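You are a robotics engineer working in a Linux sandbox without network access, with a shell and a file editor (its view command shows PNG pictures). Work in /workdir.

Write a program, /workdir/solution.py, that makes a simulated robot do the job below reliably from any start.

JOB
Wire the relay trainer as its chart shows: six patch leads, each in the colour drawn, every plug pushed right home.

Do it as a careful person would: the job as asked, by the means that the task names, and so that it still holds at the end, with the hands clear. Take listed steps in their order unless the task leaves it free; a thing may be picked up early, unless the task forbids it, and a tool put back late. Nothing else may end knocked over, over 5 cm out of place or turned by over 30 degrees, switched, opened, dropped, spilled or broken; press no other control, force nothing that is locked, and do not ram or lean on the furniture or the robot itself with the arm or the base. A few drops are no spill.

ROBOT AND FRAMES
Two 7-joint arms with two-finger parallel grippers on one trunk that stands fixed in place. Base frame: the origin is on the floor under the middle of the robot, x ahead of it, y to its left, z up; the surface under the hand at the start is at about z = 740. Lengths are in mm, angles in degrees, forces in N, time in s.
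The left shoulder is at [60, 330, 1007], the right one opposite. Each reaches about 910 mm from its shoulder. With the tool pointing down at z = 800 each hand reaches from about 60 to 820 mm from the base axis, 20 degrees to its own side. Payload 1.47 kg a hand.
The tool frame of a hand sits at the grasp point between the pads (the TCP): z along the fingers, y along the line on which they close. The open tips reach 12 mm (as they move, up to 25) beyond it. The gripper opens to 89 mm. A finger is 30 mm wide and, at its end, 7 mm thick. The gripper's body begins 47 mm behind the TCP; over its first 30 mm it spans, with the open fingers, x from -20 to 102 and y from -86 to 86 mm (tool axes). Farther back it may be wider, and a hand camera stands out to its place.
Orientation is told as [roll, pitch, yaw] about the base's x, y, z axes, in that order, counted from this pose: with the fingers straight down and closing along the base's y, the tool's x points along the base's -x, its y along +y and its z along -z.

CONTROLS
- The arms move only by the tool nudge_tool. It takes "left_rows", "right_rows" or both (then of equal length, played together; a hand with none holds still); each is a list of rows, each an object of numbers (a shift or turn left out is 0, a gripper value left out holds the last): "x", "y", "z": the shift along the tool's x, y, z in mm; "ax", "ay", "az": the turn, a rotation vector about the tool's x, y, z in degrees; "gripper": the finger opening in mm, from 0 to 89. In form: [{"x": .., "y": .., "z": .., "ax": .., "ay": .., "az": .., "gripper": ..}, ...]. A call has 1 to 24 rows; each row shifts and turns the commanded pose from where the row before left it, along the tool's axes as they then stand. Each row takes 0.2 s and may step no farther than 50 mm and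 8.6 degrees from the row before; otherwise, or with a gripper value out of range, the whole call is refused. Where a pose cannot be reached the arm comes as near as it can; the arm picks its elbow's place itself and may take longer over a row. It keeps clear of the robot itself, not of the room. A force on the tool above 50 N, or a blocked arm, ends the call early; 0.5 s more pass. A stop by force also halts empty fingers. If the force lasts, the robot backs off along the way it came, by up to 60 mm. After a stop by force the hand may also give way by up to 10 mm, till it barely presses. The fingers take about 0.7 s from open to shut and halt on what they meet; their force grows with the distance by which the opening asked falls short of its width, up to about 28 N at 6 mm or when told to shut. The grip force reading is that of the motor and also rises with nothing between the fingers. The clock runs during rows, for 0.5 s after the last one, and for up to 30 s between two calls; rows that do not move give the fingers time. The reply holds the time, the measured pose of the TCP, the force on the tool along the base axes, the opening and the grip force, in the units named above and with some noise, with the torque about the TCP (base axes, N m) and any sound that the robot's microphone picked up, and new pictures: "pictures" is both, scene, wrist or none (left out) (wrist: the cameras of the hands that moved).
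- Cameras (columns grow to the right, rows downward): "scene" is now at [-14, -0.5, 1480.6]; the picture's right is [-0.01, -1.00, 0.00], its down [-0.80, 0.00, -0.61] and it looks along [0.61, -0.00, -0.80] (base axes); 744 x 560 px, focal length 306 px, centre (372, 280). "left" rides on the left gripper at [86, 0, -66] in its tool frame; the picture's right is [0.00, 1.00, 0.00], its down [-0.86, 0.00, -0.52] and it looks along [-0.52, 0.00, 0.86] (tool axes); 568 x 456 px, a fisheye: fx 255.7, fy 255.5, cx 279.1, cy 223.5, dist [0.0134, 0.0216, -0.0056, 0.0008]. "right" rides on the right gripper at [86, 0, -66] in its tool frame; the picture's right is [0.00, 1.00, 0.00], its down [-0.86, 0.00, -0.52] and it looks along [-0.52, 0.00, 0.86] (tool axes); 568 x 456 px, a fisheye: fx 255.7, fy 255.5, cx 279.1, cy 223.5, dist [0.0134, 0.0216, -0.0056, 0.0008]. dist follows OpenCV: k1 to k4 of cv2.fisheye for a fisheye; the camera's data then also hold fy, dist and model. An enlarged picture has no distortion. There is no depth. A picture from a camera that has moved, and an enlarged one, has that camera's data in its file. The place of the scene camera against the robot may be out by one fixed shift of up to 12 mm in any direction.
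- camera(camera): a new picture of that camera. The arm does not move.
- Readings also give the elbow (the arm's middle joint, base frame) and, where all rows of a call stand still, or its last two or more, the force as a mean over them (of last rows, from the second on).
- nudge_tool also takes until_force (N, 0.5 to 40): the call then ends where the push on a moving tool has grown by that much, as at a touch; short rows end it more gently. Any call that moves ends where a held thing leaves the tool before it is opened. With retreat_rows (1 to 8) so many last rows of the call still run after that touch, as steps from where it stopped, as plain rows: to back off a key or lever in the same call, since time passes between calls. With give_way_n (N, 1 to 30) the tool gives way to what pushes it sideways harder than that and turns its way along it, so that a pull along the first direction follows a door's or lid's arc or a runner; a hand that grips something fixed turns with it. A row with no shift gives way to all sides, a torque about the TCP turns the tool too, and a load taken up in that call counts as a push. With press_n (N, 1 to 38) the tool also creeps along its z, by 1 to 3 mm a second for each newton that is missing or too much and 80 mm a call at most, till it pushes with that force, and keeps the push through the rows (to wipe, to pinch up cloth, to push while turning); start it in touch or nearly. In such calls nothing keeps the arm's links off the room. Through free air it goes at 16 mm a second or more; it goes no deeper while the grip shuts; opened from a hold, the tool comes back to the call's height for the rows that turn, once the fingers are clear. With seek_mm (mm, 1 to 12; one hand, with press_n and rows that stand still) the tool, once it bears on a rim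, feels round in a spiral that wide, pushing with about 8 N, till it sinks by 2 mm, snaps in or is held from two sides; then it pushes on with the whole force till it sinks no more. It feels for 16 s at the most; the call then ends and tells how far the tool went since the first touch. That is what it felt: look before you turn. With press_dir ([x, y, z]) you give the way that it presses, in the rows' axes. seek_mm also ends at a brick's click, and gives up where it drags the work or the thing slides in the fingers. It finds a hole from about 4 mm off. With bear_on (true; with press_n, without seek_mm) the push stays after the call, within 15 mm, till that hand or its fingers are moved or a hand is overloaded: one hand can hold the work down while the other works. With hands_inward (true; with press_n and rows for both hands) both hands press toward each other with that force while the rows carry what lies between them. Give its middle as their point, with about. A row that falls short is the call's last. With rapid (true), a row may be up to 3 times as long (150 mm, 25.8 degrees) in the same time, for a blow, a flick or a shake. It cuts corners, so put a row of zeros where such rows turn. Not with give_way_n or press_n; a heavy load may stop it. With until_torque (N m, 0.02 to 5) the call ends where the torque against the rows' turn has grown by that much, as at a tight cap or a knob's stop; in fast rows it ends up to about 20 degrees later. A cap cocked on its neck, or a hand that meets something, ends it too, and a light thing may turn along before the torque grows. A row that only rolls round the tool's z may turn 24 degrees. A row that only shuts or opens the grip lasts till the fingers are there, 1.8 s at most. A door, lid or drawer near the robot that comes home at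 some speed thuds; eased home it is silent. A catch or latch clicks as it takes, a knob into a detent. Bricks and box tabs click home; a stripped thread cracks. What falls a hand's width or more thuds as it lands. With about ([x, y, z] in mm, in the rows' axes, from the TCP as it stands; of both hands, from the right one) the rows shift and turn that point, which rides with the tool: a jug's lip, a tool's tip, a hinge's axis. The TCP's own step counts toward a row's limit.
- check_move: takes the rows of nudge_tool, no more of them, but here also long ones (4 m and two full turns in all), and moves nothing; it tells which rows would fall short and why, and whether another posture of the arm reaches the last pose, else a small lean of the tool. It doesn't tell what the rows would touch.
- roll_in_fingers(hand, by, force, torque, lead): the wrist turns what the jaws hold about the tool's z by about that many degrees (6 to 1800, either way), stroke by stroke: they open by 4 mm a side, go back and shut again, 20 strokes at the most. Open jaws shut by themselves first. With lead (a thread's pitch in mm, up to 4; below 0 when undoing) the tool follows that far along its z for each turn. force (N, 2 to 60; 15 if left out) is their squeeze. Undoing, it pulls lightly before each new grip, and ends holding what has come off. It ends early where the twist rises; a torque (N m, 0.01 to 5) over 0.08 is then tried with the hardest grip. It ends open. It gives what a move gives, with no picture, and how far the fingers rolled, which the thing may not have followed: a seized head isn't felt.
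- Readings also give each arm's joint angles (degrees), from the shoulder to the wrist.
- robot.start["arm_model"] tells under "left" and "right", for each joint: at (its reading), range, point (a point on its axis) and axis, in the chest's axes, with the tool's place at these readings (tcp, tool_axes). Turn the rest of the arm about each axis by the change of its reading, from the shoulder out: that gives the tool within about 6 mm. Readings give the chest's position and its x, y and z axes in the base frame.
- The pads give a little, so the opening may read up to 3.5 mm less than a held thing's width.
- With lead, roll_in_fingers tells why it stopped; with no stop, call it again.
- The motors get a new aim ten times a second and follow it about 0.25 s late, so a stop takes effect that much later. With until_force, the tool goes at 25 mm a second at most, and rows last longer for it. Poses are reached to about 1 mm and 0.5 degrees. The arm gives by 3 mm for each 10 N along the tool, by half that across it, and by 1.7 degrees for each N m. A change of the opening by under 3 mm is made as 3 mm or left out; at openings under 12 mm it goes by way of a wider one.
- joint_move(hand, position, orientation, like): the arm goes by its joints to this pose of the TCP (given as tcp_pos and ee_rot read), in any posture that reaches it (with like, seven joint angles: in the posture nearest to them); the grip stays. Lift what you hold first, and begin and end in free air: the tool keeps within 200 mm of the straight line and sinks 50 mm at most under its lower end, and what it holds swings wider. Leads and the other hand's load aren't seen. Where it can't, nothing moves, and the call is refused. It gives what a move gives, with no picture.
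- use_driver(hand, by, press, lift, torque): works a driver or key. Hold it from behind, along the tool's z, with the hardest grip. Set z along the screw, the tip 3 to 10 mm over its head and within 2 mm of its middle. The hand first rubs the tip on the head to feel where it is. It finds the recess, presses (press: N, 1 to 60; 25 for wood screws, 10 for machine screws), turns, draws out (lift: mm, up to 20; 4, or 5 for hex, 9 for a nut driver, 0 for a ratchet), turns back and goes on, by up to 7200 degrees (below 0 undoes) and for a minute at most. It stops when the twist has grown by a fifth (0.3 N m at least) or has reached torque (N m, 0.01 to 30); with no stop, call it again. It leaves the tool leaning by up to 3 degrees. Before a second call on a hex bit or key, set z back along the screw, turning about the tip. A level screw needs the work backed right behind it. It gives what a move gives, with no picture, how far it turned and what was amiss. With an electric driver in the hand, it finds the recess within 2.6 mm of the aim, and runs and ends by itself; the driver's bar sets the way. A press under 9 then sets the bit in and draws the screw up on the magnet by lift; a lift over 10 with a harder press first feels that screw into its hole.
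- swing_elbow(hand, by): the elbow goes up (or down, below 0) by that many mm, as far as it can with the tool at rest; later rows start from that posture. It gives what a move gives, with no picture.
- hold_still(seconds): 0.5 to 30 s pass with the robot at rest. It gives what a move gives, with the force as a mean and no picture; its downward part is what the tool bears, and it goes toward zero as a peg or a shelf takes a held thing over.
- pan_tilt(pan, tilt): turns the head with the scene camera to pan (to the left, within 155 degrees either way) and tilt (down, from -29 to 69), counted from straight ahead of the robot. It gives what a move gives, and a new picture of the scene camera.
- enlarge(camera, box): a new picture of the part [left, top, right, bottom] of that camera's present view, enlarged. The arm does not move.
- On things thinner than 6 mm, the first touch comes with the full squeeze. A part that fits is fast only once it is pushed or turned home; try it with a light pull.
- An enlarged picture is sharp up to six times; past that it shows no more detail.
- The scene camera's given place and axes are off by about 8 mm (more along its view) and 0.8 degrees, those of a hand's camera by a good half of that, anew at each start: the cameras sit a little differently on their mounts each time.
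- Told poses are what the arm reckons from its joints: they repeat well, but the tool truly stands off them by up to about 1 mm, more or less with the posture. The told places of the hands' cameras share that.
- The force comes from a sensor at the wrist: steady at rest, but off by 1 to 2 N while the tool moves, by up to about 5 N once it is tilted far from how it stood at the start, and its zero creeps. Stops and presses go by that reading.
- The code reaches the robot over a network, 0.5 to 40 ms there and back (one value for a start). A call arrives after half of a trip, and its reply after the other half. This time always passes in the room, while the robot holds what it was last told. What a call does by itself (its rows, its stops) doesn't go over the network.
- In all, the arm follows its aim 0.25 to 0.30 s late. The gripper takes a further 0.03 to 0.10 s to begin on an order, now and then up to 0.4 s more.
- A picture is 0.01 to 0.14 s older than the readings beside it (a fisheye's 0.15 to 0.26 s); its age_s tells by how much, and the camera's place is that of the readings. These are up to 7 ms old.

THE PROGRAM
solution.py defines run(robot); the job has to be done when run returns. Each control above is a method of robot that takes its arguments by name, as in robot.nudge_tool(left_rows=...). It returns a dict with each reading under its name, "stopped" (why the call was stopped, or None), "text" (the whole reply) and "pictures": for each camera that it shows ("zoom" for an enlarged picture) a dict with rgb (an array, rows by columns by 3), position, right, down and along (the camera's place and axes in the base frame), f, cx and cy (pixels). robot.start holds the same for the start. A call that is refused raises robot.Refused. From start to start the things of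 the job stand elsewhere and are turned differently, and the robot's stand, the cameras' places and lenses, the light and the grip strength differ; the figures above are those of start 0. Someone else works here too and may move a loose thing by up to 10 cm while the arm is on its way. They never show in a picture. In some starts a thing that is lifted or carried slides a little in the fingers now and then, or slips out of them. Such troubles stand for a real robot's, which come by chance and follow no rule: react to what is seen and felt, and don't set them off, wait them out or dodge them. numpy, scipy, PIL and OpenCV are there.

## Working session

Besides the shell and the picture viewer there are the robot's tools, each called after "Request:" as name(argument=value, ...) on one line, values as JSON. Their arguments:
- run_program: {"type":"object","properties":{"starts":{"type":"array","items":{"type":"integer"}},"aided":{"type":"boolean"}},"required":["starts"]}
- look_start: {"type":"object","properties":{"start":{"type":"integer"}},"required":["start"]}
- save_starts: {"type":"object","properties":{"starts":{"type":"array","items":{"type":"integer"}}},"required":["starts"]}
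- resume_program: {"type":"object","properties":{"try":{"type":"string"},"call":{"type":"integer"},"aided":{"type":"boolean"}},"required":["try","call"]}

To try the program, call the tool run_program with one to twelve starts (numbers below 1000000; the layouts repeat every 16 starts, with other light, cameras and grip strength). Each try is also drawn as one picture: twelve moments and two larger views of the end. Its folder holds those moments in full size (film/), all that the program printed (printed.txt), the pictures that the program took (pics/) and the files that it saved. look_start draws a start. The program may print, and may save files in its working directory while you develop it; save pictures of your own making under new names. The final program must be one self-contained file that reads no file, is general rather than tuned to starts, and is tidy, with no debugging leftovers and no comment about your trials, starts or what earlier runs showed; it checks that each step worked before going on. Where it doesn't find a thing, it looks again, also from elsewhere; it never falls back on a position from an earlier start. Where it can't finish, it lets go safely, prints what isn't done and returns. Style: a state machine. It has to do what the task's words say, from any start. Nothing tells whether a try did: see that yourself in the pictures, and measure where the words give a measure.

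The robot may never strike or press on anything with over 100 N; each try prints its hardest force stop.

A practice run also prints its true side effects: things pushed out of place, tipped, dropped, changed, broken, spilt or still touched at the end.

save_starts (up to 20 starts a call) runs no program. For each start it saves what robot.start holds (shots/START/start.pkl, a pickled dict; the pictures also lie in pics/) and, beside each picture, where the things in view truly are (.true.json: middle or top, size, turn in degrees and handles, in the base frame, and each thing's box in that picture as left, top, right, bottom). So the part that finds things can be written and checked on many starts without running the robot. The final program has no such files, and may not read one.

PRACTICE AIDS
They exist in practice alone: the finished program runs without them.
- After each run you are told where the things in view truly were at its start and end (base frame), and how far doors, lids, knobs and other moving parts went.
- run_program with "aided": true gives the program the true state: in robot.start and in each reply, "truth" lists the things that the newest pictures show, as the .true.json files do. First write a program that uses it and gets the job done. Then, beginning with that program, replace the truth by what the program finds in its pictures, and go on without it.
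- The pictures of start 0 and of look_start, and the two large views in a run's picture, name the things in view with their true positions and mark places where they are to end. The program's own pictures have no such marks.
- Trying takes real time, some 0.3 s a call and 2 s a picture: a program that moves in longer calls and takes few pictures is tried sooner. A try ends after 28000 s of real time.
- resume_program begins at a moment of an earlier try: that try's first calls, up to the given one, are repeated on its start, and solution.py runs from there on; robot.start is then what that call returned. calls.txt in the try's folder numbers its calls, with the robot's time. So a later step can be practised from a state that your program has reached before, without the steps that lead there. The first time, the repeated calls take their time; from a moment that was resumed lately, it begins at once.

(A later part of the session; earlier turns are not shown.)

```bash
cd /workdir; sed -n 22,400p runs/014_start0/printed.txt | sed -e 's/stopped in row \([0-9]*\).*/STOP\1/' -e "s/{'until_force': /uf/; s/{'press_n': /pn/; s/, / /g" | cut -c1-150 | head -215
```

```text
> choose 
> find_plug ('red' '+1' 'mid[434.6 162.2 746.5] az-73 el0')
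   #30 joint l t48 [431.7 172.9 852.4] F[0.3 0.2 0.5] w88.9  [21 -7 -3 149 33 30 98] 3  
   Style(lean=20 roll=0 skew=0 flip=False) depth 6.5
   truth [436.0 162.0 746.0] 90 est-truth [-0.9  0.8  0.5]
> pinch_plug ('red' '+1' 'mid[435.1 162.8 746.5] az-74 el-0')
   #32 nudge l t49 [432.3 173.9 788.3] F[0.5 0.3 0.3] w21.4     
   measure_lying_plug mid[436.7 162.3 746.5] az-72 el-0 share 1.03
   #34 nudge l t50 [433.0 172.0 785.2] F[0.2 0.2 0.2] w21.4     
   #35 nudge l t52 [433.0 172.6 768.9] F[0.4 0.5 1.3] w21.4 uf3}    STOP7
   #36 nudge l t54 [433.8 172.7 768.8] F[0.1 0.3 0.5] w12.9     
   #37 nudge l t55 [432.9 173.1 838.9] F[0.5 0.3 0.0] w12.9     
   held [-30.4   0.   34.9] [-0.94 0.0 0.342] now mid[436.1 162.6 816.5] az-72 el0 target None
   truth [436.0 162.0 746.0] 90 est-truth [0.7 0.3 0.5]
> carry ('red' '+1' 'mid[436.7 162.3 746.5] az-72 el-0')
   #38 joint_move REFUSED it found no way there; nothing moved [500.9 194.9 849.6] [ 40.7   6.6  -5.7 149.9  63.9 -20.2  26.3]
   #39 joint_move REFUSED it found no way there; nothing moved [498.8 157.7 849.6] [ 42.7   7.7  -4.6 149.2  59.2 -20.2  28.2]
   #40 joint_move REFUSED it found no way there; nothing moved [498.8 157.7 849.6] [ 49.8   8.4 -10.7 147.   67.2 -19.   23.3]
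   #41 joint_move REFUSED it found no way there; nothing moved [500.9 194.9 849.6] [ 60.1  10.6 -24.4 137.9 104.2 -16.4  -8.2]
   #42 joint_move REFUSED it found no way there; nothing moved [496.3 163.  849.6] [ 42.    6.9  -4.7 151.1  55.1 -20.9  26.4]
   #43 joint_move REFUSED it found no way there; nothing moved [496.3 163.  849.6] [ 39.9   6.6  -3.  151.4  54.  -20.6  26.1]
   #44 joint_move REFUSED it found no way there; nothing moved [497.8 189.9 849.6] [ 40.    6.4  -4.1 149.5  66.4 -19.8  29. ]
   #45 joint_move REFUSED it found no way there; nothing moved [494.7 168.6 849.6] [ 40.7   6.   -5.  153.2  49.3 -21.4  25.6]
> lay_aside ('red' '+1' 'mid[436.7 162.3 746.5] az-72 el-0')
   #46 joint l t57 [438.6 108.5 828.8] F[0.0 0.1 -0.2] w12.9  [23 9 0 132 28 46 62] 0  
   #47 nudge l t58 [439.1 108.1 783.4] F[0.2 0.2 0.1] w12.9     
   #48 nudge l t60 [438.9 107.8 768.8] F[-0.2 0.2 0.2] w12.9 uf3}    STOP7
   #49 nudge l t61 [438.9 107.8 768.8] F[-0.2 0.2 0.1] w25.7     
   #50 nudge l t62 [438.4 108.2 838.8] F[0.0 0.2 0.4] w25.7     
  !! setback 0 a red plug cannot be taken well
> find_plug ('red' '+1' 'mid[433.4  98.2 746.5] az-120 el0')
   #51 joint l t63 [439.2 108.2 853.2] F[-0.1 0.3 -0.1] w25.7  [22 6 0 131 27 49 63] 2  
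  !! setback 1 a red plug does not lie still
   Style(lean=20 roll=0 skew=0 flip=False) depth 6.4
   truth [435.0 99.0 746.0] 90 est-truth [-1.5  0.7  0.5]
> find_plug ('red' '+1' 'mid[433.5  99.7 746.5] az-88 el-0')
   #53 joint l t65 [433.2 110.8 852.2] F[0.3 0.2 0.3] w25.7  [24 -1 1 142 33 34 91] 5  
   Style(lean=20 roll=0 skew=0 flip=False) depth 6.5
   truth [435.0 99.0 746.0] 90 est-truth [-1.8  0.3  0.5]
> pinch_plug ('red' '+1' 'mid[433.2  99.3 746.5] az-88 el-0')
   #55 nudge l t67 [433.4 110.7 788.6] F[1.0 0.2 0.6] w21.4     
   measure_lying_plug mid[435.9  98.2 746.6] az-87 el0 share 1.06
   #57 nudge l t68 [435.2 108.2 785.7] F[0.4 0.3 0.2] w21.4     
   #58 nudge l t70 [435.6 109.8 768.9] F[0.2 0.6 0.8] w21.4 uf3}    STOP7
   #59 nudge l t71 [434.8 110.1 768.9] F[0.3 0.4 0.4] w12.9     
   #60 nudge l t73 [435.1 110.0 839.1] F[0.1 0.3 -0.2] w12.9     
   held [-30.4   0.   34.8] [-0.94 0.0 0.342] now mid[435.6  99.1 816.8] az-87 el-0 target None
   truth [435.0 99.0 746.0] 90 est-truth [ 0.9 -0.8  0.6]
> carry ('red' '+1' 'mid[435.9  98.2 746.6] az-87 el0')
   #61 joint_move REFUSED it found no way there; nothing moved [503.8 121.5 850.3] [ 48.2   9.6  -7.9 144.9  61.4 -16.4  25.9]
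   #62 joint_move REFUSED it found no way there; nothing moved [500.4 126.3 850.3] [ 52.    9.3 -11.4 145.2  63.9 -16.4  19.5]
   #63 joint_move REFUSED it found no way there; nothing moved [500.4 126.3 850.2] [ 65.   10.9 -23.6 142.4  74.7 -14.3  12.4]
   #64 joint l t75 [504.2 121.4 851.1] F[0.4 0.8 0.4] w12.9  [99 17 -62 145 50 -2 45] 1  
   #65 joint l t78 [572.6 133.4 861.0] F[0.4 1.5 1.3] w12.9  [57 39 -19 139 42 -59 6] 0  
> aim 
   measure_held_plug mid[-3.5  0.3 25.3] az180 el19 share 0.90
   held [-31.3   0.4  35.1] [-0.943 0.005 0.332] now mid[595.2 133.9 849.2] az-151 el-89 target [623.8 173.1 785.5]
   truth [595.0 134.0 850.0] 0 est-truth [ 0.2 -0.1 -0.8]
> start_plug 
   #68 nudge l t81 [600.3 172.9 831.5] F[0.5 1.3 1.2] w12.9     
   #69 nudge l t82 [602.0 172.7 830.3] F[0.4 1.4 1.1] w12.9     
   #70 nudge l t83 [601.5 172.7 826.6] F[0.7 1.6 1.7] w12.9 uf3}    STOP4
   #71 nudge l t84 [601.2 172.7 831.3] F[0.5 1.4 1.0] w12.9     
   #72 nudge l t84 [604.0 172.2 830.0] F[0.4 1.5 1.4] w12.9     
   #73 nudge l t86 [603.4 172.5 826.6] F[0.7 1.3 1.9] w12.9 uf3}    STOP4
   #74 nudge l t87 [603.4 172.4 831.4] F[0.5 1.2 1.1] w12.9     
   #75 nudge l t87 [598.9 173.2 829.7] F[0.5 2.1 1.1] w12.9     
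   #76 nudge l t89 [599.4 173.0 826.5] F[0.6 1.1 1.9] w12.9 uf3}    STOP4
   #77 nudge l t89 [599.2 172.9 831.1] F[0.6 1.3 1.0] w12.9     
   #78 nudge l t90 [601.3 175.2 830.1] F[0.4 1.3 1.3] w12.9     
   #79 nudge l t92 [601.5 175.2 821.5] F[0.9 1.4 2.0] w12.9 uf3}    STOP5
   #80 nudge l t94 [601.4 175.4 816.1] F[-0.4 1.5 5.7] w12.9 pn9}    
> seat_plug 
   #81 nudge l t95 [601.4 175.4 816.1] F[0.7 1.2 1.3] w23.8     
   #82 nudge l t96 [613.5 171.9 845.3] F[0.5 1.3 0.1] w23.8     
   #83 nudge l t98 [613.1 172.5 846.0] F[0.2 1.8 0.6] w7.4     
   #84 nudge l t101 [615.4 175.4 834.3] F[-2.7 2.2 37.4] w8.6 pn38}   ['heard: snap'] 
   #85 nudge l t102 [611.1 175.6 824.2] F[0.6 1.5 1.4] w24.6     
   #86 nudge l t104 [575.2 174.7 879.7] F[0.5 1.5 1.5] w24.6     
> choose 
> find_plug ('red' 'S3' 'mid[502.9 154.  746.5] az-76 el-0')
  !! setback 0 a red plug cannot be reached
   Style(lean=20 roll=0 skew=0 flip=False) depth 6.5
   truth [515.0 142.0 746.0] 90 est-truth [-12.1  12.    0.5]
> search_plug 
   #87 joint l t107 [478.1 387.5 940.0] F[0.4 0.8 0.3] w24.6  [-3 -24 -6 159 -2 12 -3] 0  
   #88 joint l t109 [380.3 599.9 1000.4] F[0.0 0.1 -0.4] w24.6  [-39 -11 -1 123 0 68 -40] 1  
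> find_plug ('red' 'S3' 'mid[491.4 149.9 746.5] az-115 el0')
   #92 joint l t112 [480.2 140.2 855.6] F[-0.4 0.6 0.1] w24.6  [29 9 8 129 -46 52 -44] 5  
   Style(lean=32 roll=-8 skew=0 flip=True) depth 4.0
   truth [492.0 149.0 747.0] 88 est-truth [-0.3  1.  -0.5]
> pinch_plug ('red' 'S3' 'mid[491.7 150.  746.5] az-115 el0')
   #94 nudge l t114 [481.1 141.0 789.5] F[-0.2 0.4 0.1] w21.1     
   measure_lying_plug mid[491.8 150.3 745.9] az-114 el-2 share 0.80
   #96 nudge l t115 [480.7 139.8 789.0] F[-0.2 0.6 -0.3] w21.1     
   #97 nudge l t117 [482.5 139.1 771.4] F[-0.3 0.2 0.5] w21.1 uf3}    STOP7
   #98 nudge l t118 [482.5 139.1 771.3] F[-0.5 0.4 0.0] w13.3     
   #99 nudge l t120 [482.5 138.9 841.0] F[0.1 0.2 -0.5] w12.9     
   held [27.9  0.  13.5] [0.848 -0.0 -0.53] now mid[491.4 150.1 815.5] az-114 el-2 target [623.8 173.1 785.5]
   truth [492.0 149.0 747.0] 88 est-truth [-0.2  1.3 -1.1]
> lay_aside ('red' 'S3' 'mid[491.8 150.3 745.9] az-114 el-2')
   #100 joint l t121 [417.7 130.6 833.0] F[0.5 0.3 -0.2] w12.9  [33 -3 4 151 -70 29 -50] 3  
   #101 nudge l t122 [419.0 131.5 786.9] F[0.3 0.7 0.4] w12.9     
   #102 nudge l t124 [418.8 132.2 771.1] F[-0.1 0.8 1.6] w12.9 uf3}    STOP8
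   #103 nudge l t125 [418.9 132.1 771.4] F[0.8 0.4 1.5] w25.7     
   #104 nudge l t126 [418.0 132.5 840.9] F[0.4 0.6 0.2] w26.1     
  !! setback 1 a red plug cannot be taken well
> find_plug ('red' 'S3' 'mid[432.5 136.2 745.6] az-150 el-2')
   #105 joint l t129 [441.4 140.6 853.0] F[-0.5 0.0 -0.3] w26.1  [22 9 -2 125 17 59 40] 0  
   Style(lean=20 roll=0 skew=0 flip=False) depth 6.0
   truth [429.0 136.0 751.0] 71 est-truth [-5.9 -2.  -4.5]
> pinch_plug ('red' 'S3' 'mid[423.1 134.  746.5] az-145 el-0')
   #107 nudge l t131 [431.3 140.9 786.6] F[-0.4 0.0 -0.1] w21.8     
   measure_lying_plug mid[428.2 135.7 750.4] az-149 el-19 share 0.94
   #109 nudge l t133 [426.4 135.1 791.4] F[-0.3 0.3 -0.4] w21.8     
   #110 nudge l t134 [431.9 137.4 772.0] F[-0.1 0.2 0.0] w21.8 uf3}    
   #111 nudge l t136 [432.0 137.4 772.0] F[0.0 0.2 0.0] w12.9     
   #112 nudge l t137 [432.1 137.5 841.9] F[-0.3 0.2 -0.5] w12.9     
   held [-31.5  -0.   31.9] [-0.94 0.0 0.342] now mid[428.5 135.3 820.2] az-148 el-19 target [623.8 173.1 785.5]
   truth [429.0 136.0 751.0] 71 est-truth [-0.8 -0.3 -0.6]
> carry ('red' 'S3' 'mid[428.2 135.7 750.4] az-149 el-19')
   #113 joint l t140 [504.9 123.0 851.5] F[0.7 0.8 0.2] w12.9  [22 6 0 151 -10 -12 48] 13  
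   #114 joint l t142 [576.5 108.1 861.4] F[0.7 1.3 0.9] w12.9  [42 39 1 132 48 -64 -8] 0  
> aim 
   measure_held_plug mid[-4.3  0.2 22.4] az180 el19 share 0.84
   held [-32.1   0.3  32.2] [-0.943 0.004 0.332] now mid[596.  108.6 849.7] az-173 el-89 target [626.7  69.8 785.5]
   truth [596.0 109.0 851.0] 0 est-truth [ 0.  -0.4 -1.3]
> start_plug 
   #117 nudge l t145 [607.4 69.5 831.3] F[0.5 1.3 1.3] w12.9     
   #118 nudge l t146 [607.6 69.4 829.3] F[0.6 1.4 1.0] w12.9     
   #119 nudge l t148 [607.5 69.8 821.1] F[0.9 2.0 1.8] w12.9 uf3}    STOP5
   #120 nudge l t150 [607.0 70.1 815.7] F[1.3 1.9 4.9] w12.9 pn9}    
> seat_plug 
   #121 nudge l t151 [607.1 69.9 813.4] F[0.6 1.2 1.5] w23.8     
   #122 nudge l t152 [615.2 69.4 845.5] F[0.4 0.1 -4.5] w23.8     
   #123 nudge l t153 [616.6 70.4 846.8] F[0.4 1.3 -2.4] w7.0     
   #124 nudge l t156 [618.2 70.9 833.5] F[-2.1 2.2 37.7] w9.8 pn38}   ['heard: snap'] 
   #125 nudge l t157 [613.1 73.4 819.6] F[0.7 1.2 1.0] w23.8     
   #126 nudge l t159 [576.5 72.0 874.4] F[0.3 1.2 1.3] w23.8     
> choose 
> find_plug ('red' '11' 'mid[ 641.6 -258.8  746.5] az80 el0')
   #127 joint l t161 [467.2 203.6 936.2] F[0.6 1.1 0.8] w23.8  [42 -7 3 160 69 -36 -32] 4  
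   #128 joint l t163 [478.3 335.5 937.8] F[0.6 0.7 0.5] w23.8  [-2 -24 8 162 42 4 -37] 0  
   #129 joint l t166 [381.0 598.9 999.5] F[-0.3 0.2 -0.1] w23.8  [-38 -11 -1 123 0 68 -40] 2  
   #130 joint r t170 [639.4 -270.1 852.8] F[0.2 0.2 -0.2] w88.9  [4 27 -5 103 29 51 82] 0  
   Style(lean=20 roll=0 skew=0 flip=False) depth 6.5
   truth [640.0 -260.0 746.0] 90 est-truth [-0.3  0.8  0.5]
> pinch_plug ('red' '11' 'mid[ 639.7 -259.2  746.5] az80 el-0')
   #132 nudge r t171 [637.4 -270.1 787.5] F[-0.1 0.3 -0.2] w21.8     
   measure_lying_plug mid[ 639.4 -257.8  744.8] az80 el-0 share 0.90
   #134 nudge r t172 [637.7 -267.8 786.0] F[0.0 0.1 0.0] w21.8     
   #135 nudge r t174 [638.0 -268.8 769.1] F[-0.1 0.0 -0.1] w21.8 uf3}    STOP7
   #136 nudge r t176 [638.0 -268.8 769.2] F[-0.3 0.3 0.1] w12.9     
   #137 nudge r t177 [637.6 -268.6 839.6] F[0.1 0.2 -0.6] w12.9     
   held [-29.7  -0.   36.6] [-0.94 -0.0 0.342] now mid[ 639.5 -257.9  815.3] az80 el-0 target [626.7  69.8 785.5]
   truth [640.0 -260.0 746.0] 90 est-truth [-0.6  2.2 -1.2]
> carry ('red' '11' 'mid[ 639.4 -257.8  744.8] az80 el-0')
   #138 joint r t179 [607.9 -171.3 850.9] F[0.5 0.1 -0.1] w12.9  [29 18 -6 132 43 -6 32] 3  
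   #139 joint r t182 [577.2 -75.2 861.5] F[1.0 -0.2 -0.1] w12.9  [44 40 0 130 46 -63 -8] 0  
> aim 
   measure_held_plug mid[-4.9  0.6 26.8] az-180 el19 share 0.86
   held [-32.8   0.4  36.2] [-0.948 -0.005 0.318] now mid[600.7 -75.1 847.7] az177 el-88 target [628.9 -28.7 785.5]
   truth [600.0 -75.0 851.0] 1 est-truth [ 0.7 -0.1 -3.3]
> start_plug 
   #142 nudge r t185 [604.8 -28.6 833.1] F[1.2 -0.7 0.0] w12.9     
   #143 nudge r t186 [604.7 -28.6 831.3] F[1.1 -0.4 -0.1] w12.9     
   #144 nudge r t187 [605.2 -28.8 824.0] F[1.0 -0.6 -0.1] w12.9 uf3}    STOP5
   #145 nudge r t189 [605.3 -29.6 815.6] F[1.0 -1.1 4.0] w12.9 pn9}    
> seat_plug 
   #146 nudge r t191 [605.3 -29.6 815.5] F[1.1 -0.4 -0.1] w23.8     
   #147 nudge r t192 [619.1 -28.6 844.5] F[1.0 -0.5 0.2] w23.8     
   #148 nudge r t193 [619.2 -28.6 844.6] F[1.2 -0.6 0.2] w7.4     
   #149 nudge r t196 [621.3 -29.2 833.6] F[-0.1 -0.6 37.5] w9.4 pn38}   ['heard: snap'] 
   #150 nudge r t197 [616.9 -31.5 818.0] F[1.3 -0.5 -0.1] w24.6     
   #151 nudge r t199 [580.2 -32.3 873.9] F[1.0 -0.4 0.1] w24.6     
> choose 
> find_plug ('red' '+2' 'mid[ 686.8 -267.5  746.5] az80 el-0')
   #152 joint r t201 [526.0 -93.3 948.3] F[1.1 -0.2 0.0] w24.6  [41 7 7 137 78 -32 -14] 1  
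   #153 joint r t203 [632.4 -155.6 863.9] F[1.0 0.0 -0.1] w24.6  [5 20 18 127 40 -7 29] 0  
   #154 joint r t205 [684.4 -278.8 853.1] F[-0.1 0.1 0.0] w24.6  [-4 35 3 90 23 54 86] 0  
  !! setback 0 a red plug does not lie still
   Style(lean=20 roll=0 skew=0 flip=False) depth 6.5
   truth [744.0 -234.0 747.0] 89 est-truth [-1.4  0.5 -0.5]
> find_plug ('red' '+2' 'mid[ 742.6 -233.5  746.5] az-27 el0')
   #156 joint r t210 [733.2 -229.5 853.5] F[0.6 -0.1 0.7] w24.6  [9 37 3 89 -22 40 -127] 3  
   Style(lean=20 roll=0 skew=0 flip=False) depth 6.5
   truth [744.0 -234.0 747.0] 89 est-truth [ 0.2  0.4 -0.5]
> pinch_plug ('red' '+2' 'mid[ 744.2 -233.6  746.5] az-27 el-0')
   #158 nudge r t212 [733.6 -227.9 786.8] F[0.5 0.2 0.5] w21.1     
   measure_lying_plug mid[ 744.9 -232.7  746.4] az-27 el-0 share 1.01
   #160 nudge r t213 [735.3 -227.6 786.1] F[0.6 -0.1 -0.1] w21.1     
   #161 nudge r t215 [735.3 -227.0 769.2] F[0.0 -0.2 0.9] w21.1 uf3}    STOP7
   #162 nudge r t216 [735.4 -228.0 769.2] F[0.1 0.0 0.6] w12.9     
   #163 nudge r t218 [734.7 -228.6 838.7] F[0.4 0.0 -0.1] w12.9     
   held [-30.2   0.   35.2] [-0.94 -0.0 0.342] now mid[ 744.3 -233.6  815.9] az-27 el-0 target [628.9 -28.7 785.5]
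   truth [744.0 -234.0 747.0] 89 est-truth [ 0.9  1.3 -0.6]
> carry ('red' '+2' 'mid[ 744.9 -232.7  746.4] az-27 el-0')
   #164 joint r t220 [662.7 -77.2 899.1] F[0.5 -0.4 0.0] w12.9  [4 24 20 120 2 -6 -78] 0  
   #165 joint r t221 [626.2 -1.7 959.5] F[0.8 0.0 -0.2] w12.9  [29 19 6 125 18 -21 -44] 0  
   #166 joint r t223 [591.2 74.1 909.3] F[0.7 -0.5 0.1] w12.9  [49 38 0 118 34 -49 -14] 0  
> aim 
   measure_held_plug mid[-4.5 -0.  25.9] az-180 el20 share 0.73
   held [-32.1  -0.1  36.1] [-0.937 -0.001 0.348] now mid[612.4  82.6 896.3] az7 el-90 target [624.3 131.4 785.5]
   truth [612.0 82.0 899.0] 1 est-truth [ 0.4  0.6 -2.7]
> start_plug 
   #169 nudge r t227 [603.0 123.0 833.7] F[1.0 -0.8 0.9] w12.9     
   #170 nudge r t228 [603.3 122.8 831.0] F[1.1 -0.8 0.7] w12.9     
   #171 nudge r t229 [603.5 123.3 821.7] F[1.0 -0.1 2.6] w12.9 uf3}    
   #172 nudge r t231 [603.6 123.4 817.5] F[0.8 -0.2 6.1] w12.9 pn9}    
> seat_plug 
   #173 nudge r t233 [603.6 123.4 817.5] F[1.0 -0.4 0.2] w23.8     
   #174 nudge r t234 [615.0 127.2 844.0] F[0.6 -0.6 -0.1] w23.8     
   #175 nudge r t235 [615.3 127.7 846.4] F[1.2 -0.5 2.5] w5.9     
   #176 nudge r t238 [615.1 127.7 835.3] F[-0.6 -1.2 36.2] w5.9 pn38}   ['heard: snap'] 
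   #177 nudge r t239 [611.4 125.7 816.8] F[-0.1 -0.8 2.8] w24.2     STOP2
```

View /workdir/runs/014_start0/film.png

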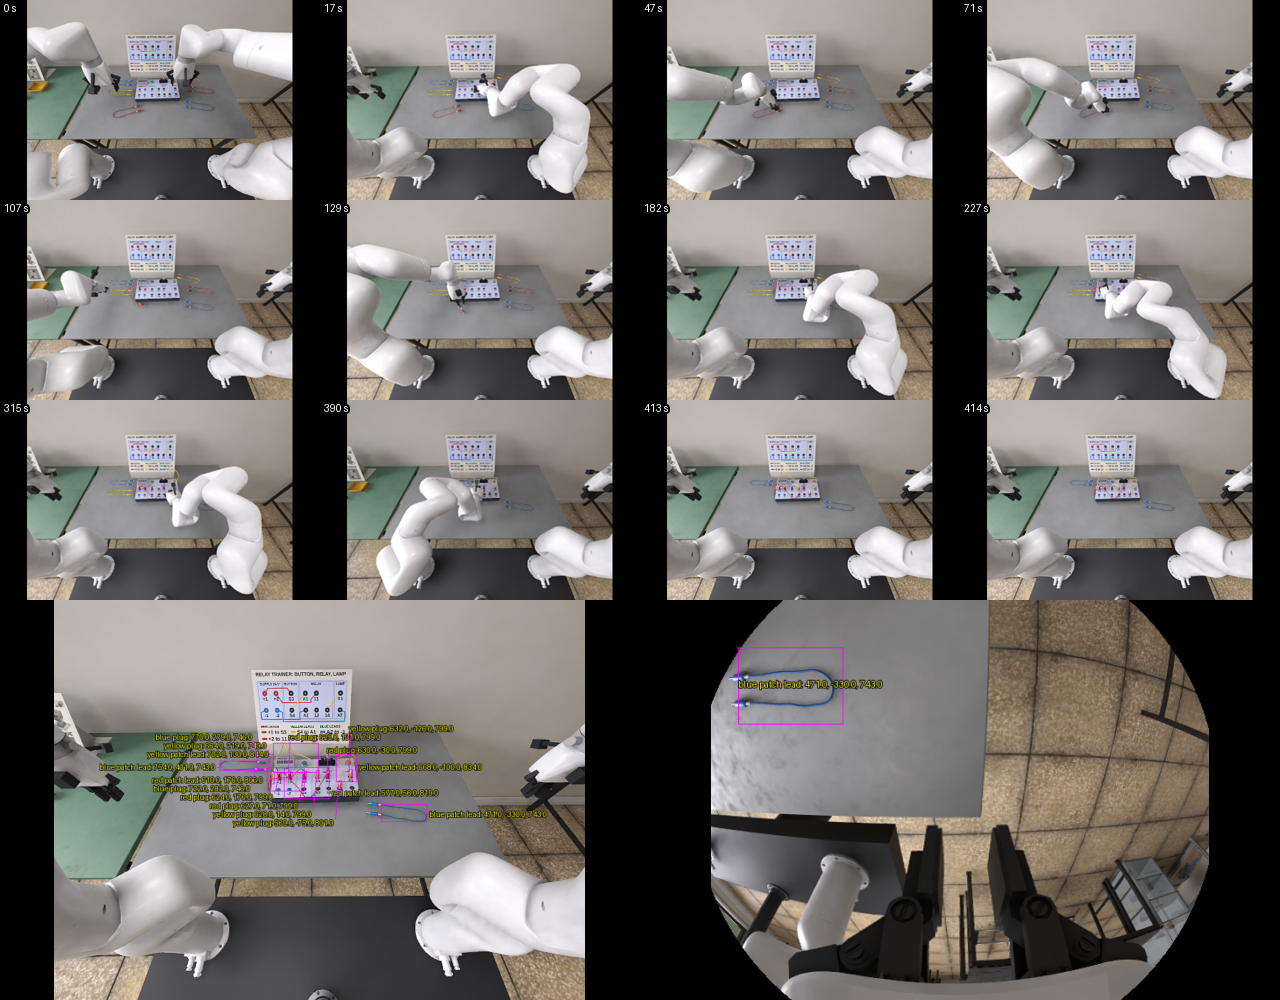

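```bash
cd /workdir; cat dev/src/0_head.py dev/src/1_view.py
```

```text
"""Wire the relay trainer as its chart shows.

The job is a state machine (class Job). It finds the trainer, reads the chart and then, plug by
plug, finds, picks, carries, starts and seats, checking each step before it goes on.
Lengths are in mm, angles in degrees, forces in N.
"""
import itertools
from dataclasses import dataclass

import cv2
import numpy as np
from scipy.optimize import least_squares, minimize
from scipy.sparse import coo_matrix
from scipy.sparse.csgraph import dijkstra
from scipy.spatial.transform import Rotation

# The trainer, in its own frame: origin amid the panel at the height of the socket collars,
# x towards its back, y to its left.
SOCKETS = {
    "+1": (-8.9, 150.7), "+2": (-8.9, 105.7), "S3": (-8.9, 45.6), "A1": (-8.9, -11.4),
    "11": (-8.9, -55.2), "X1": (-8.9, -151.3),
    "-1": (-70.9, 150.7), "-2": (-70.9, 105.7), "S4": (-70.9, 45.6), "A2": (-70.9, -11.4),
    "12": (-70.9, -55.2), "14": (-70.9, -99.3), "X2": (-70.9, -151.3),
}
SOCKETS = {name: np.array([x, y, 0.0]) for name, (x, y) in SOCKETS.items()}
COLLAR_RADIUS = 9.3
PANEL_LEVEL = -1.3
COLLAR_FLOOR = -0.8
TABLE_LEVEL = -46.3
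TRAINER_BLOCKS = [  # x from, x to, y from, y to, top
    (-110, 110, -180, 180, PANEL_LEVEL),
    (43, 104, 90, 174, 33),      # supply
    (58, 92, 29, 63, 22),        # button
    (58, 94, -94, -16, 66),      # relay
    (58, 92, -168, -134, 22),    # lamp
]
NOMINAL_TABLE = 740.0
CHART_SCALE = 1.08
CHART_TILT = 22.0
SYMBOL_RADIUS = 12.5
LEAD_COUNT = 6

# A plug, by the distance from the tip of its pin.
PIN_END, BODY_MIDDLE, SHOULDER, TAIL = 16.0, 31.5, 47.5, 59.0
PINCHED_AT = 38.0
BODY_RADIUS = 6.5
PROFILE = np.array([  # distance, radius
    (-0.01, 0), (0, 1.2), (1.5, 2), (16.2, 2), (16.21, 5.45), (18.5, 6.5), (45.1, 6.5), (48.1, 4.1),
    (48.11, 3.3), (59, 2.85), (59.01, 1.75), (75, 1.75), (75.01, 0)])
PART_ENDS = [16.205, 48.105, 59.005]       # between pin, body, sleeve and cord
PART_COLOURED = np.array([0, 1, 0, 1, 0])  # these four, and the background
CORD_SPAN = 310.0  # how far apart the two tails of a lead may be held
COLOURS = ("red", "yellow", "blue")

UP = np.array([0.0, 0.0, 1.0])
TOOL_DOWN = np.diag([-1.0, 1.0, -1.0])


# ---------------------------------------------------------------- geometry

def unit(v):
    return v / np.maximum(np.linalg.norm(v, axis=-1, keepdims=True), 1e-9)


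def distance(a, b):
    return np.linalg.norm(np.subtract(a, b), axis=-1)


def turn(rotvec):
    return Rotation.from_rotvec(rotvec, degrees=True).as_matrix()


def turn_of(matrix):
    return Rotation.from_matrix(matrix).as_rotvec(degrees=True)


def direction(azimuth, elevation=0.0):
    a, e = np.radians(azimuth), np.radians(elevation)
    return np.array([np.cos(a) * np.cos(e), np.sin(a) * np.cos(e), np.sin(e)])


def azimuth_of(v):
    return np.degrees(np.arctan2(v[1], v[0]))


def elevation_of(v):
    return np.degrees(np.arctan2(v[2], np.hypot(v[0], v[1])))


def tool_axes(camera_side, pitch):
    """Tool axes with the camera on that side (an azimuth) and the fingers raised towards it by
    `pitch` from straight down; below 0 the hand leans over the camera's side."""
    return turn(UP * (camera_side - 180)) @ TOOL_DOWN @ turn([0, pitch, 0])


def grid(xs, ys):
    """Points (x, y, 0) with x along the rows and y along the columns."""
    x, y = np.meshgrid(xs, ys, indexing="ij")
    return np.stack([x, y, np.zeros_like(x)], -1).astype(float)


@dataclass
class Frame:
    origin: np.ndarray
    axes: np.ndarray

    def out(self, points):
        return np.asarray(points, float) @ self.axes.T + self.origin

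    def into(self, points):
        return (np.asarray(points, float) - self.origin) @ self.axes

    def shifted(self, by):
        return Frame(self.origin + by, self.axes)

    @property
    def yaw(self):
        return azimuth_of(self.axes[:, 1]) - 90


@dataclass
class Rod:
    """Where a plug is: the tip of its pin and the way that the pin points."""
    tip: np.ndarray
    axis: np.ndarray

    @staticmethod
    def around(middle, axis):
        return Rod(middle + BODY_MIDDLE * axis, axis)

    def at(self, along):
        return self.tip - np.multiply.outer(along, self.axis)

    @property
    def middle(self):
        return self.at(BODY_MIDDLE)

    def flipped(self):
        return Rod.around(self.middle, -self.axis)

    def out(self, frame):
        return Rod(frame.out(self.tip), frame.axes @ self.axis)

    def into(self, frame):
        return Rod(frame.into(self.tip), self.axis @ frame.axes)

    def rings(self, profile, count=24):
        """Points on circles round the axis, given as (distance from the tip, radius)."""
        side = unit(np.cross(self.axis, np.eye(3)[np.argmin(np.abs(self.axis))]))
        angles = np.linspace(0, 2 * np.pi, count, endpoint=False)[:, None]
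        circle = np.cos(angles) * side + np.sin(angles) * np.cross(self.axis, side)
        return np.concatenate([self.at(along) + radius * circle for along, radius in profile])


# ---------------------------------------------------------------- pictures

class View:
    """A picture with its camera. `mount` holds the axes of what carries the camera and `error`
    the camera's true shift and turn against its told place, in these axes."""

    def __init__(self, picture, mount, error):
        self.picture, self.mount = picture, mount
        self.rgb = picture["rgb"]
        u, _, vt = np.linalg.svd(np.array([picture[k] for k in ("right", "down", "along")]).T)
        self.frame = Frame(np.array(picture["position"]) + mount @ error[:3],
                           turn(mount @ error[3:]) @ u @ vt)
        self.focal = np.array([picture["f"], picture.get("fy", picture["f"])])
        self.centre = np.array([picture["cx"], picture["cy"]])
        self.fisheye = picture["dist"] if picture.get("model") == "fisheye" else None

    def corrected(self, error):
        return View(self.picture, self.mount, error)

    def project(self, points):
        q = self.frame.into(points)
        if self.fisheye is None:
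            return q[..., :2] / np.maximum(q[..., 2:], 1e-3) * self.focal + self.centre
        off_axis = np.hypot(q[..., 0], q[..., 1]) + 1e-9
        angle = np.arctan2(off_axis, q[..., 2])
        bent = angle * np.polyval([*self.fisheye[::-1], 1.0], np.minimum(angle, 1.4) ** 2)
        return q[..., :2] * (bent / off_axis)[..., None] * self.focal + self.centre

    def shows(self, points, border=2):
        pixels = self.project(points)
        inside = np.all((pixels >= border) & (pixels < np.array(self.rgb.shape[1::-1]) - border), -1)
        if self.fisheye is not None:
            inside &= distance(pixels, self.centre) < 1.08 * self.focal[0] - border
        return inside

    def pixels_per_mm(self, point):
        return self.focal[0] / distance(point, self.frame.origin)

    def sample(self, points, image=None):
        """The picture, or an image of its size, at a two-dimensional array of points."""
        pixels = np.clip(self.project(points), -1e4, 1e4).astype(np.float32)
        return cv2.remap(self.rgb if image is None else image, pixels[..., 0], pixels[..., 1],
                         cv2.INTER_LINEAR)

    def box_round(self, points, least=45):
        """A box for enlarging, of the picture's proportions, that holds these points."""
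        pixels = self.project(points).reshape(-1, 2)
        size = np.array(self.rgb.shape[1::-1])
        shape = size / size[0] if self.fisheye is None else np.ones(2)
        half = shape * max(least, np.max(np.ptp(pixels, axis=0) / 2 / shape))
        half = np.minimum(half, size / 2 - 1)
        middle = np.clip((pixels.min(0) + pixels.max(0)) / 2, half, size - half)
        return [int(v) for v in (*(middle - half), *(middle + half))]


def lightness(rgb):
    """High on white and grey, low on black and on any strong colour."""
    return rgb.min(-1).astype(np.float32)


def tint(rgb, colour):
    """How strongly each pixel has that colour: about 0 on grey and 0.7 on a lead."""
    r, g, b = np.moveaxis(rgb.astype(np.float32), -1, 0)
    if colour == "red":
        excess = r - np.maximum(g, b) - np.maximum(g - b, 0)
    elif colour == "yellow":
        excess = np.minimum(np.minimum(r, g) - b, 2.5 * g - 1.2 * r - b)
    else:
        excess = np.minimum(b - r, 2.5 * (b - g))
    return np.maximum(excess, 0) / (np.maximum(np.maximum(r, g), b) + 15)


def disc(diameter):
    size = max(1, int(round(diameter))) | 1
    return cv2.getStructuringElement(cv2.MORPH_ELLIPSE, (size, size))


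def best_match(image, template):
    """Score of the template's best place, and its offset (row, column) from the image's middle."""
    scores = cv2.matchTemplate(image, template, cv2.TM_CCOEFF_NORMED)
    peak = np.array(np.unravel_index(np.argmax(scores), scores.shape))
    offset = peak - (np.array(scores.shape) - 1) / 2
    if np.any(peak == 0) or np.any(peak == np.array(scores.shape) - 1):
        return 0.0, offset
    top = scores[tuple(peak)]
    for axis, step in enumerate(np.eye(2, dtype=int)):
        before, after = scores[tuple(peak - step)], scores[tuple(peak + step)]
        offset[axis] += (before - after) / min(2 * (before + after - 2 * top), -1e-6)
    return float(top), offset


def span(half, step):
    return np.arange(-round(half / step), round(half / step) + 1) * step


# ---------------------------------------------------------------- the panel

def draw_collars(points, centres):
    gap = np.min([distance(points, centre) for centre in centres], axis=0)
    return np.clip(gap - COLLAR_RADIUS + 0.5, 0, 1).astype(np.float32)


def find_socket_field(view, frames, reach):
    """Of these planes, the one on which the view best shows the pattern of the sockets, within
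    `reach` (x, y) of its origin. Gives the score and the frame, shifted onto the pattern."""
    step, middle = 2.0, np.array([-40.0, 0.0, 0.0])
    template = draw_collars(grid(span(46, step), span(166, step)) + middle, SOCKETS.values())
    points = grid(span(46 + reach[0], step), span(166 + reach[1], step)) + middle
    light = cv2.GaussianBlur(np.log(lightness(view.rgb) + 30), (0, 0), 0.8)
    found = []
    for frame in frames:
        flat = view.sample(frame.out(points), light)
        flat = flat - cv2.morphologyEx(flat, cv2.MORPH_CLOSE, np.ones((15, 15)))
        score, offset = best_match(flat, template)
        found.append((score, Frame(frame.out([*offset * step, 0]), frame.axes)))
    return max(found, key=lambda item: item[0])


def find_collars(view, frame, names, reach, least=0.8):
    """Where the view shows these sockets' collars, as points in the frame's plane."""
    step = 0.5
    template = draw_collars(grid(span(13, step), span(13, step)), [np.zeros(3)])
    window = grid(span(13 + reach, step), span(13 + reach, step))
    light = lightness(view.rgb)
    found = {}
    for name in names:
        score, offset = best_match(view.sample(frame.out(window + SOCKETS[name]), light), template)
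        point = frame.out(SOCKETS[name] + [*offset * step, 0])
        if score > least and view.shows(point, border=15):
            found[name] = point
    return found


def fit_panel(views, panel, error, move_panel):
    """Fit the error of the views' camera, and the panel's place with it, to the collars seen.
    Gives the error, the panel, the number of collars seen in each view and the misfit in mm."""
    def unpack(x):
        return x[:6], Frame(panel.origin + x[6:9], turn(UP * x[9]) @ panel.axes)

    sightings = []
    for view in views:
        view = view.corrected(error)
        score, seen = find_socket_field(
            view, [Frame(panel.origin, turn(UP * a) @ panel.axes) for a in (-3, 0, 3)], (40, 40))
        collars = find_collars(view, seen, SOCKETS, reach=10)
        sightings.append((np.array([SOCKETS[name] for name in collars]).reshape(-1, 3),
                          view.project(np.reshape(list(collars.values()), (-1, 3)))))

    def misfits(x):
        trial, frame = unpack(x)
        return np.concatenate([
            (view.corrected(trial).project(frame.out(places)) - pixels).ravel()
            / view.pixels_per_mm(panel.origin) for view, (places, pixels) in zip(views, sightings)])

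    weights = np.array([0.03] * 3 + [0.3] * 3 + [0.001 if move_panel else 100] * 4)
    fit = least_squares(lambda x: np.r_[misfits(x), x * weights], np.r_[error, np.zeros(4)],
                        loss="soft_l1", f_scale=0.5)
    counts = [len(places) for places, _ in sightings]
    misfit = np.percentile(np.abs(misfits(fit.x)), 90) if sum(counts) else np.inf
    return *unpack(fit.x), counts, misfit


class PanelMap:
    """A flat picture of the bare panel, by which it is found again among plugs and cords."""
    STEP = 0.5
    MARKS = [place + [shift, 0, 0] for place in SOCKETS.values() for shift in (0, -21)] + [
        np.array([25.0, y, 0]) for y in (145, 108, 45, -55, -151)]

    def __init__(self, views, panel):
        on_panel = panel.out(grid(span(110, self.STEP), span(180, self.STEP)) + PANEL_LEVEL * UP)
        layers = [np.where(view.shows(on_panel), lightness(view.sample(on_panel)), np.nan) for view in views]
        layers = np.array([layer / np.nanpercentile(layer, 70) for layer in layers])
        self.image = np.ma.median(np.ma.masked_invalid(layers), axis=0).filled(1).astype(np.float32)

    def locate(self, view, panel, reach):
        """The panel's frame as the view shows it, within `reach` of the given one, or None."""
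        thin = 1 if reach < 20 else 2
        step = self.STEP * thin
        light = lightness(view.rgb)
        window = grid(span(12 + reach, step), span(18 + reach, step)) + PANEL_LEVEL * UP
        known, seen = [], []
        for mark in self.MARKS:
            row, column = (mark[:2] + [110, 180]) / self.STEP
            patch = cv2.getRectSubPix(self.image, (73, 49), (column, row))[::thin, ::thin]
            score, offset = best_match(view.sample(panel.out(window + mark), light), patch)
            if score > 0.72:
                known.append(mark[:2])
                seen.append(mark[:2] + offset * step)
        if len(known) < 3:
            return None
        move, agree = cv2.estimateAffinePartial2D(np.array(known), np.array(seen),
                                                  ransacReprojThreshold=2.0 * thin)
        if move is None or agree.sum() < 2 + thin or abs(np.hypot(*move[:, 0]) - 1) > 0.03:
            return None
        known, seen = (np.array(points)[agree.ravel() > 0].mean(0) for points in (known, seen))
        axes = turn(UP * azimuth_of(move[:, 0]))
        return Frame(panel.out(np.r_[seen, 0] - axes @ np.r_[known, 0]), panel.axes @ axes)
```

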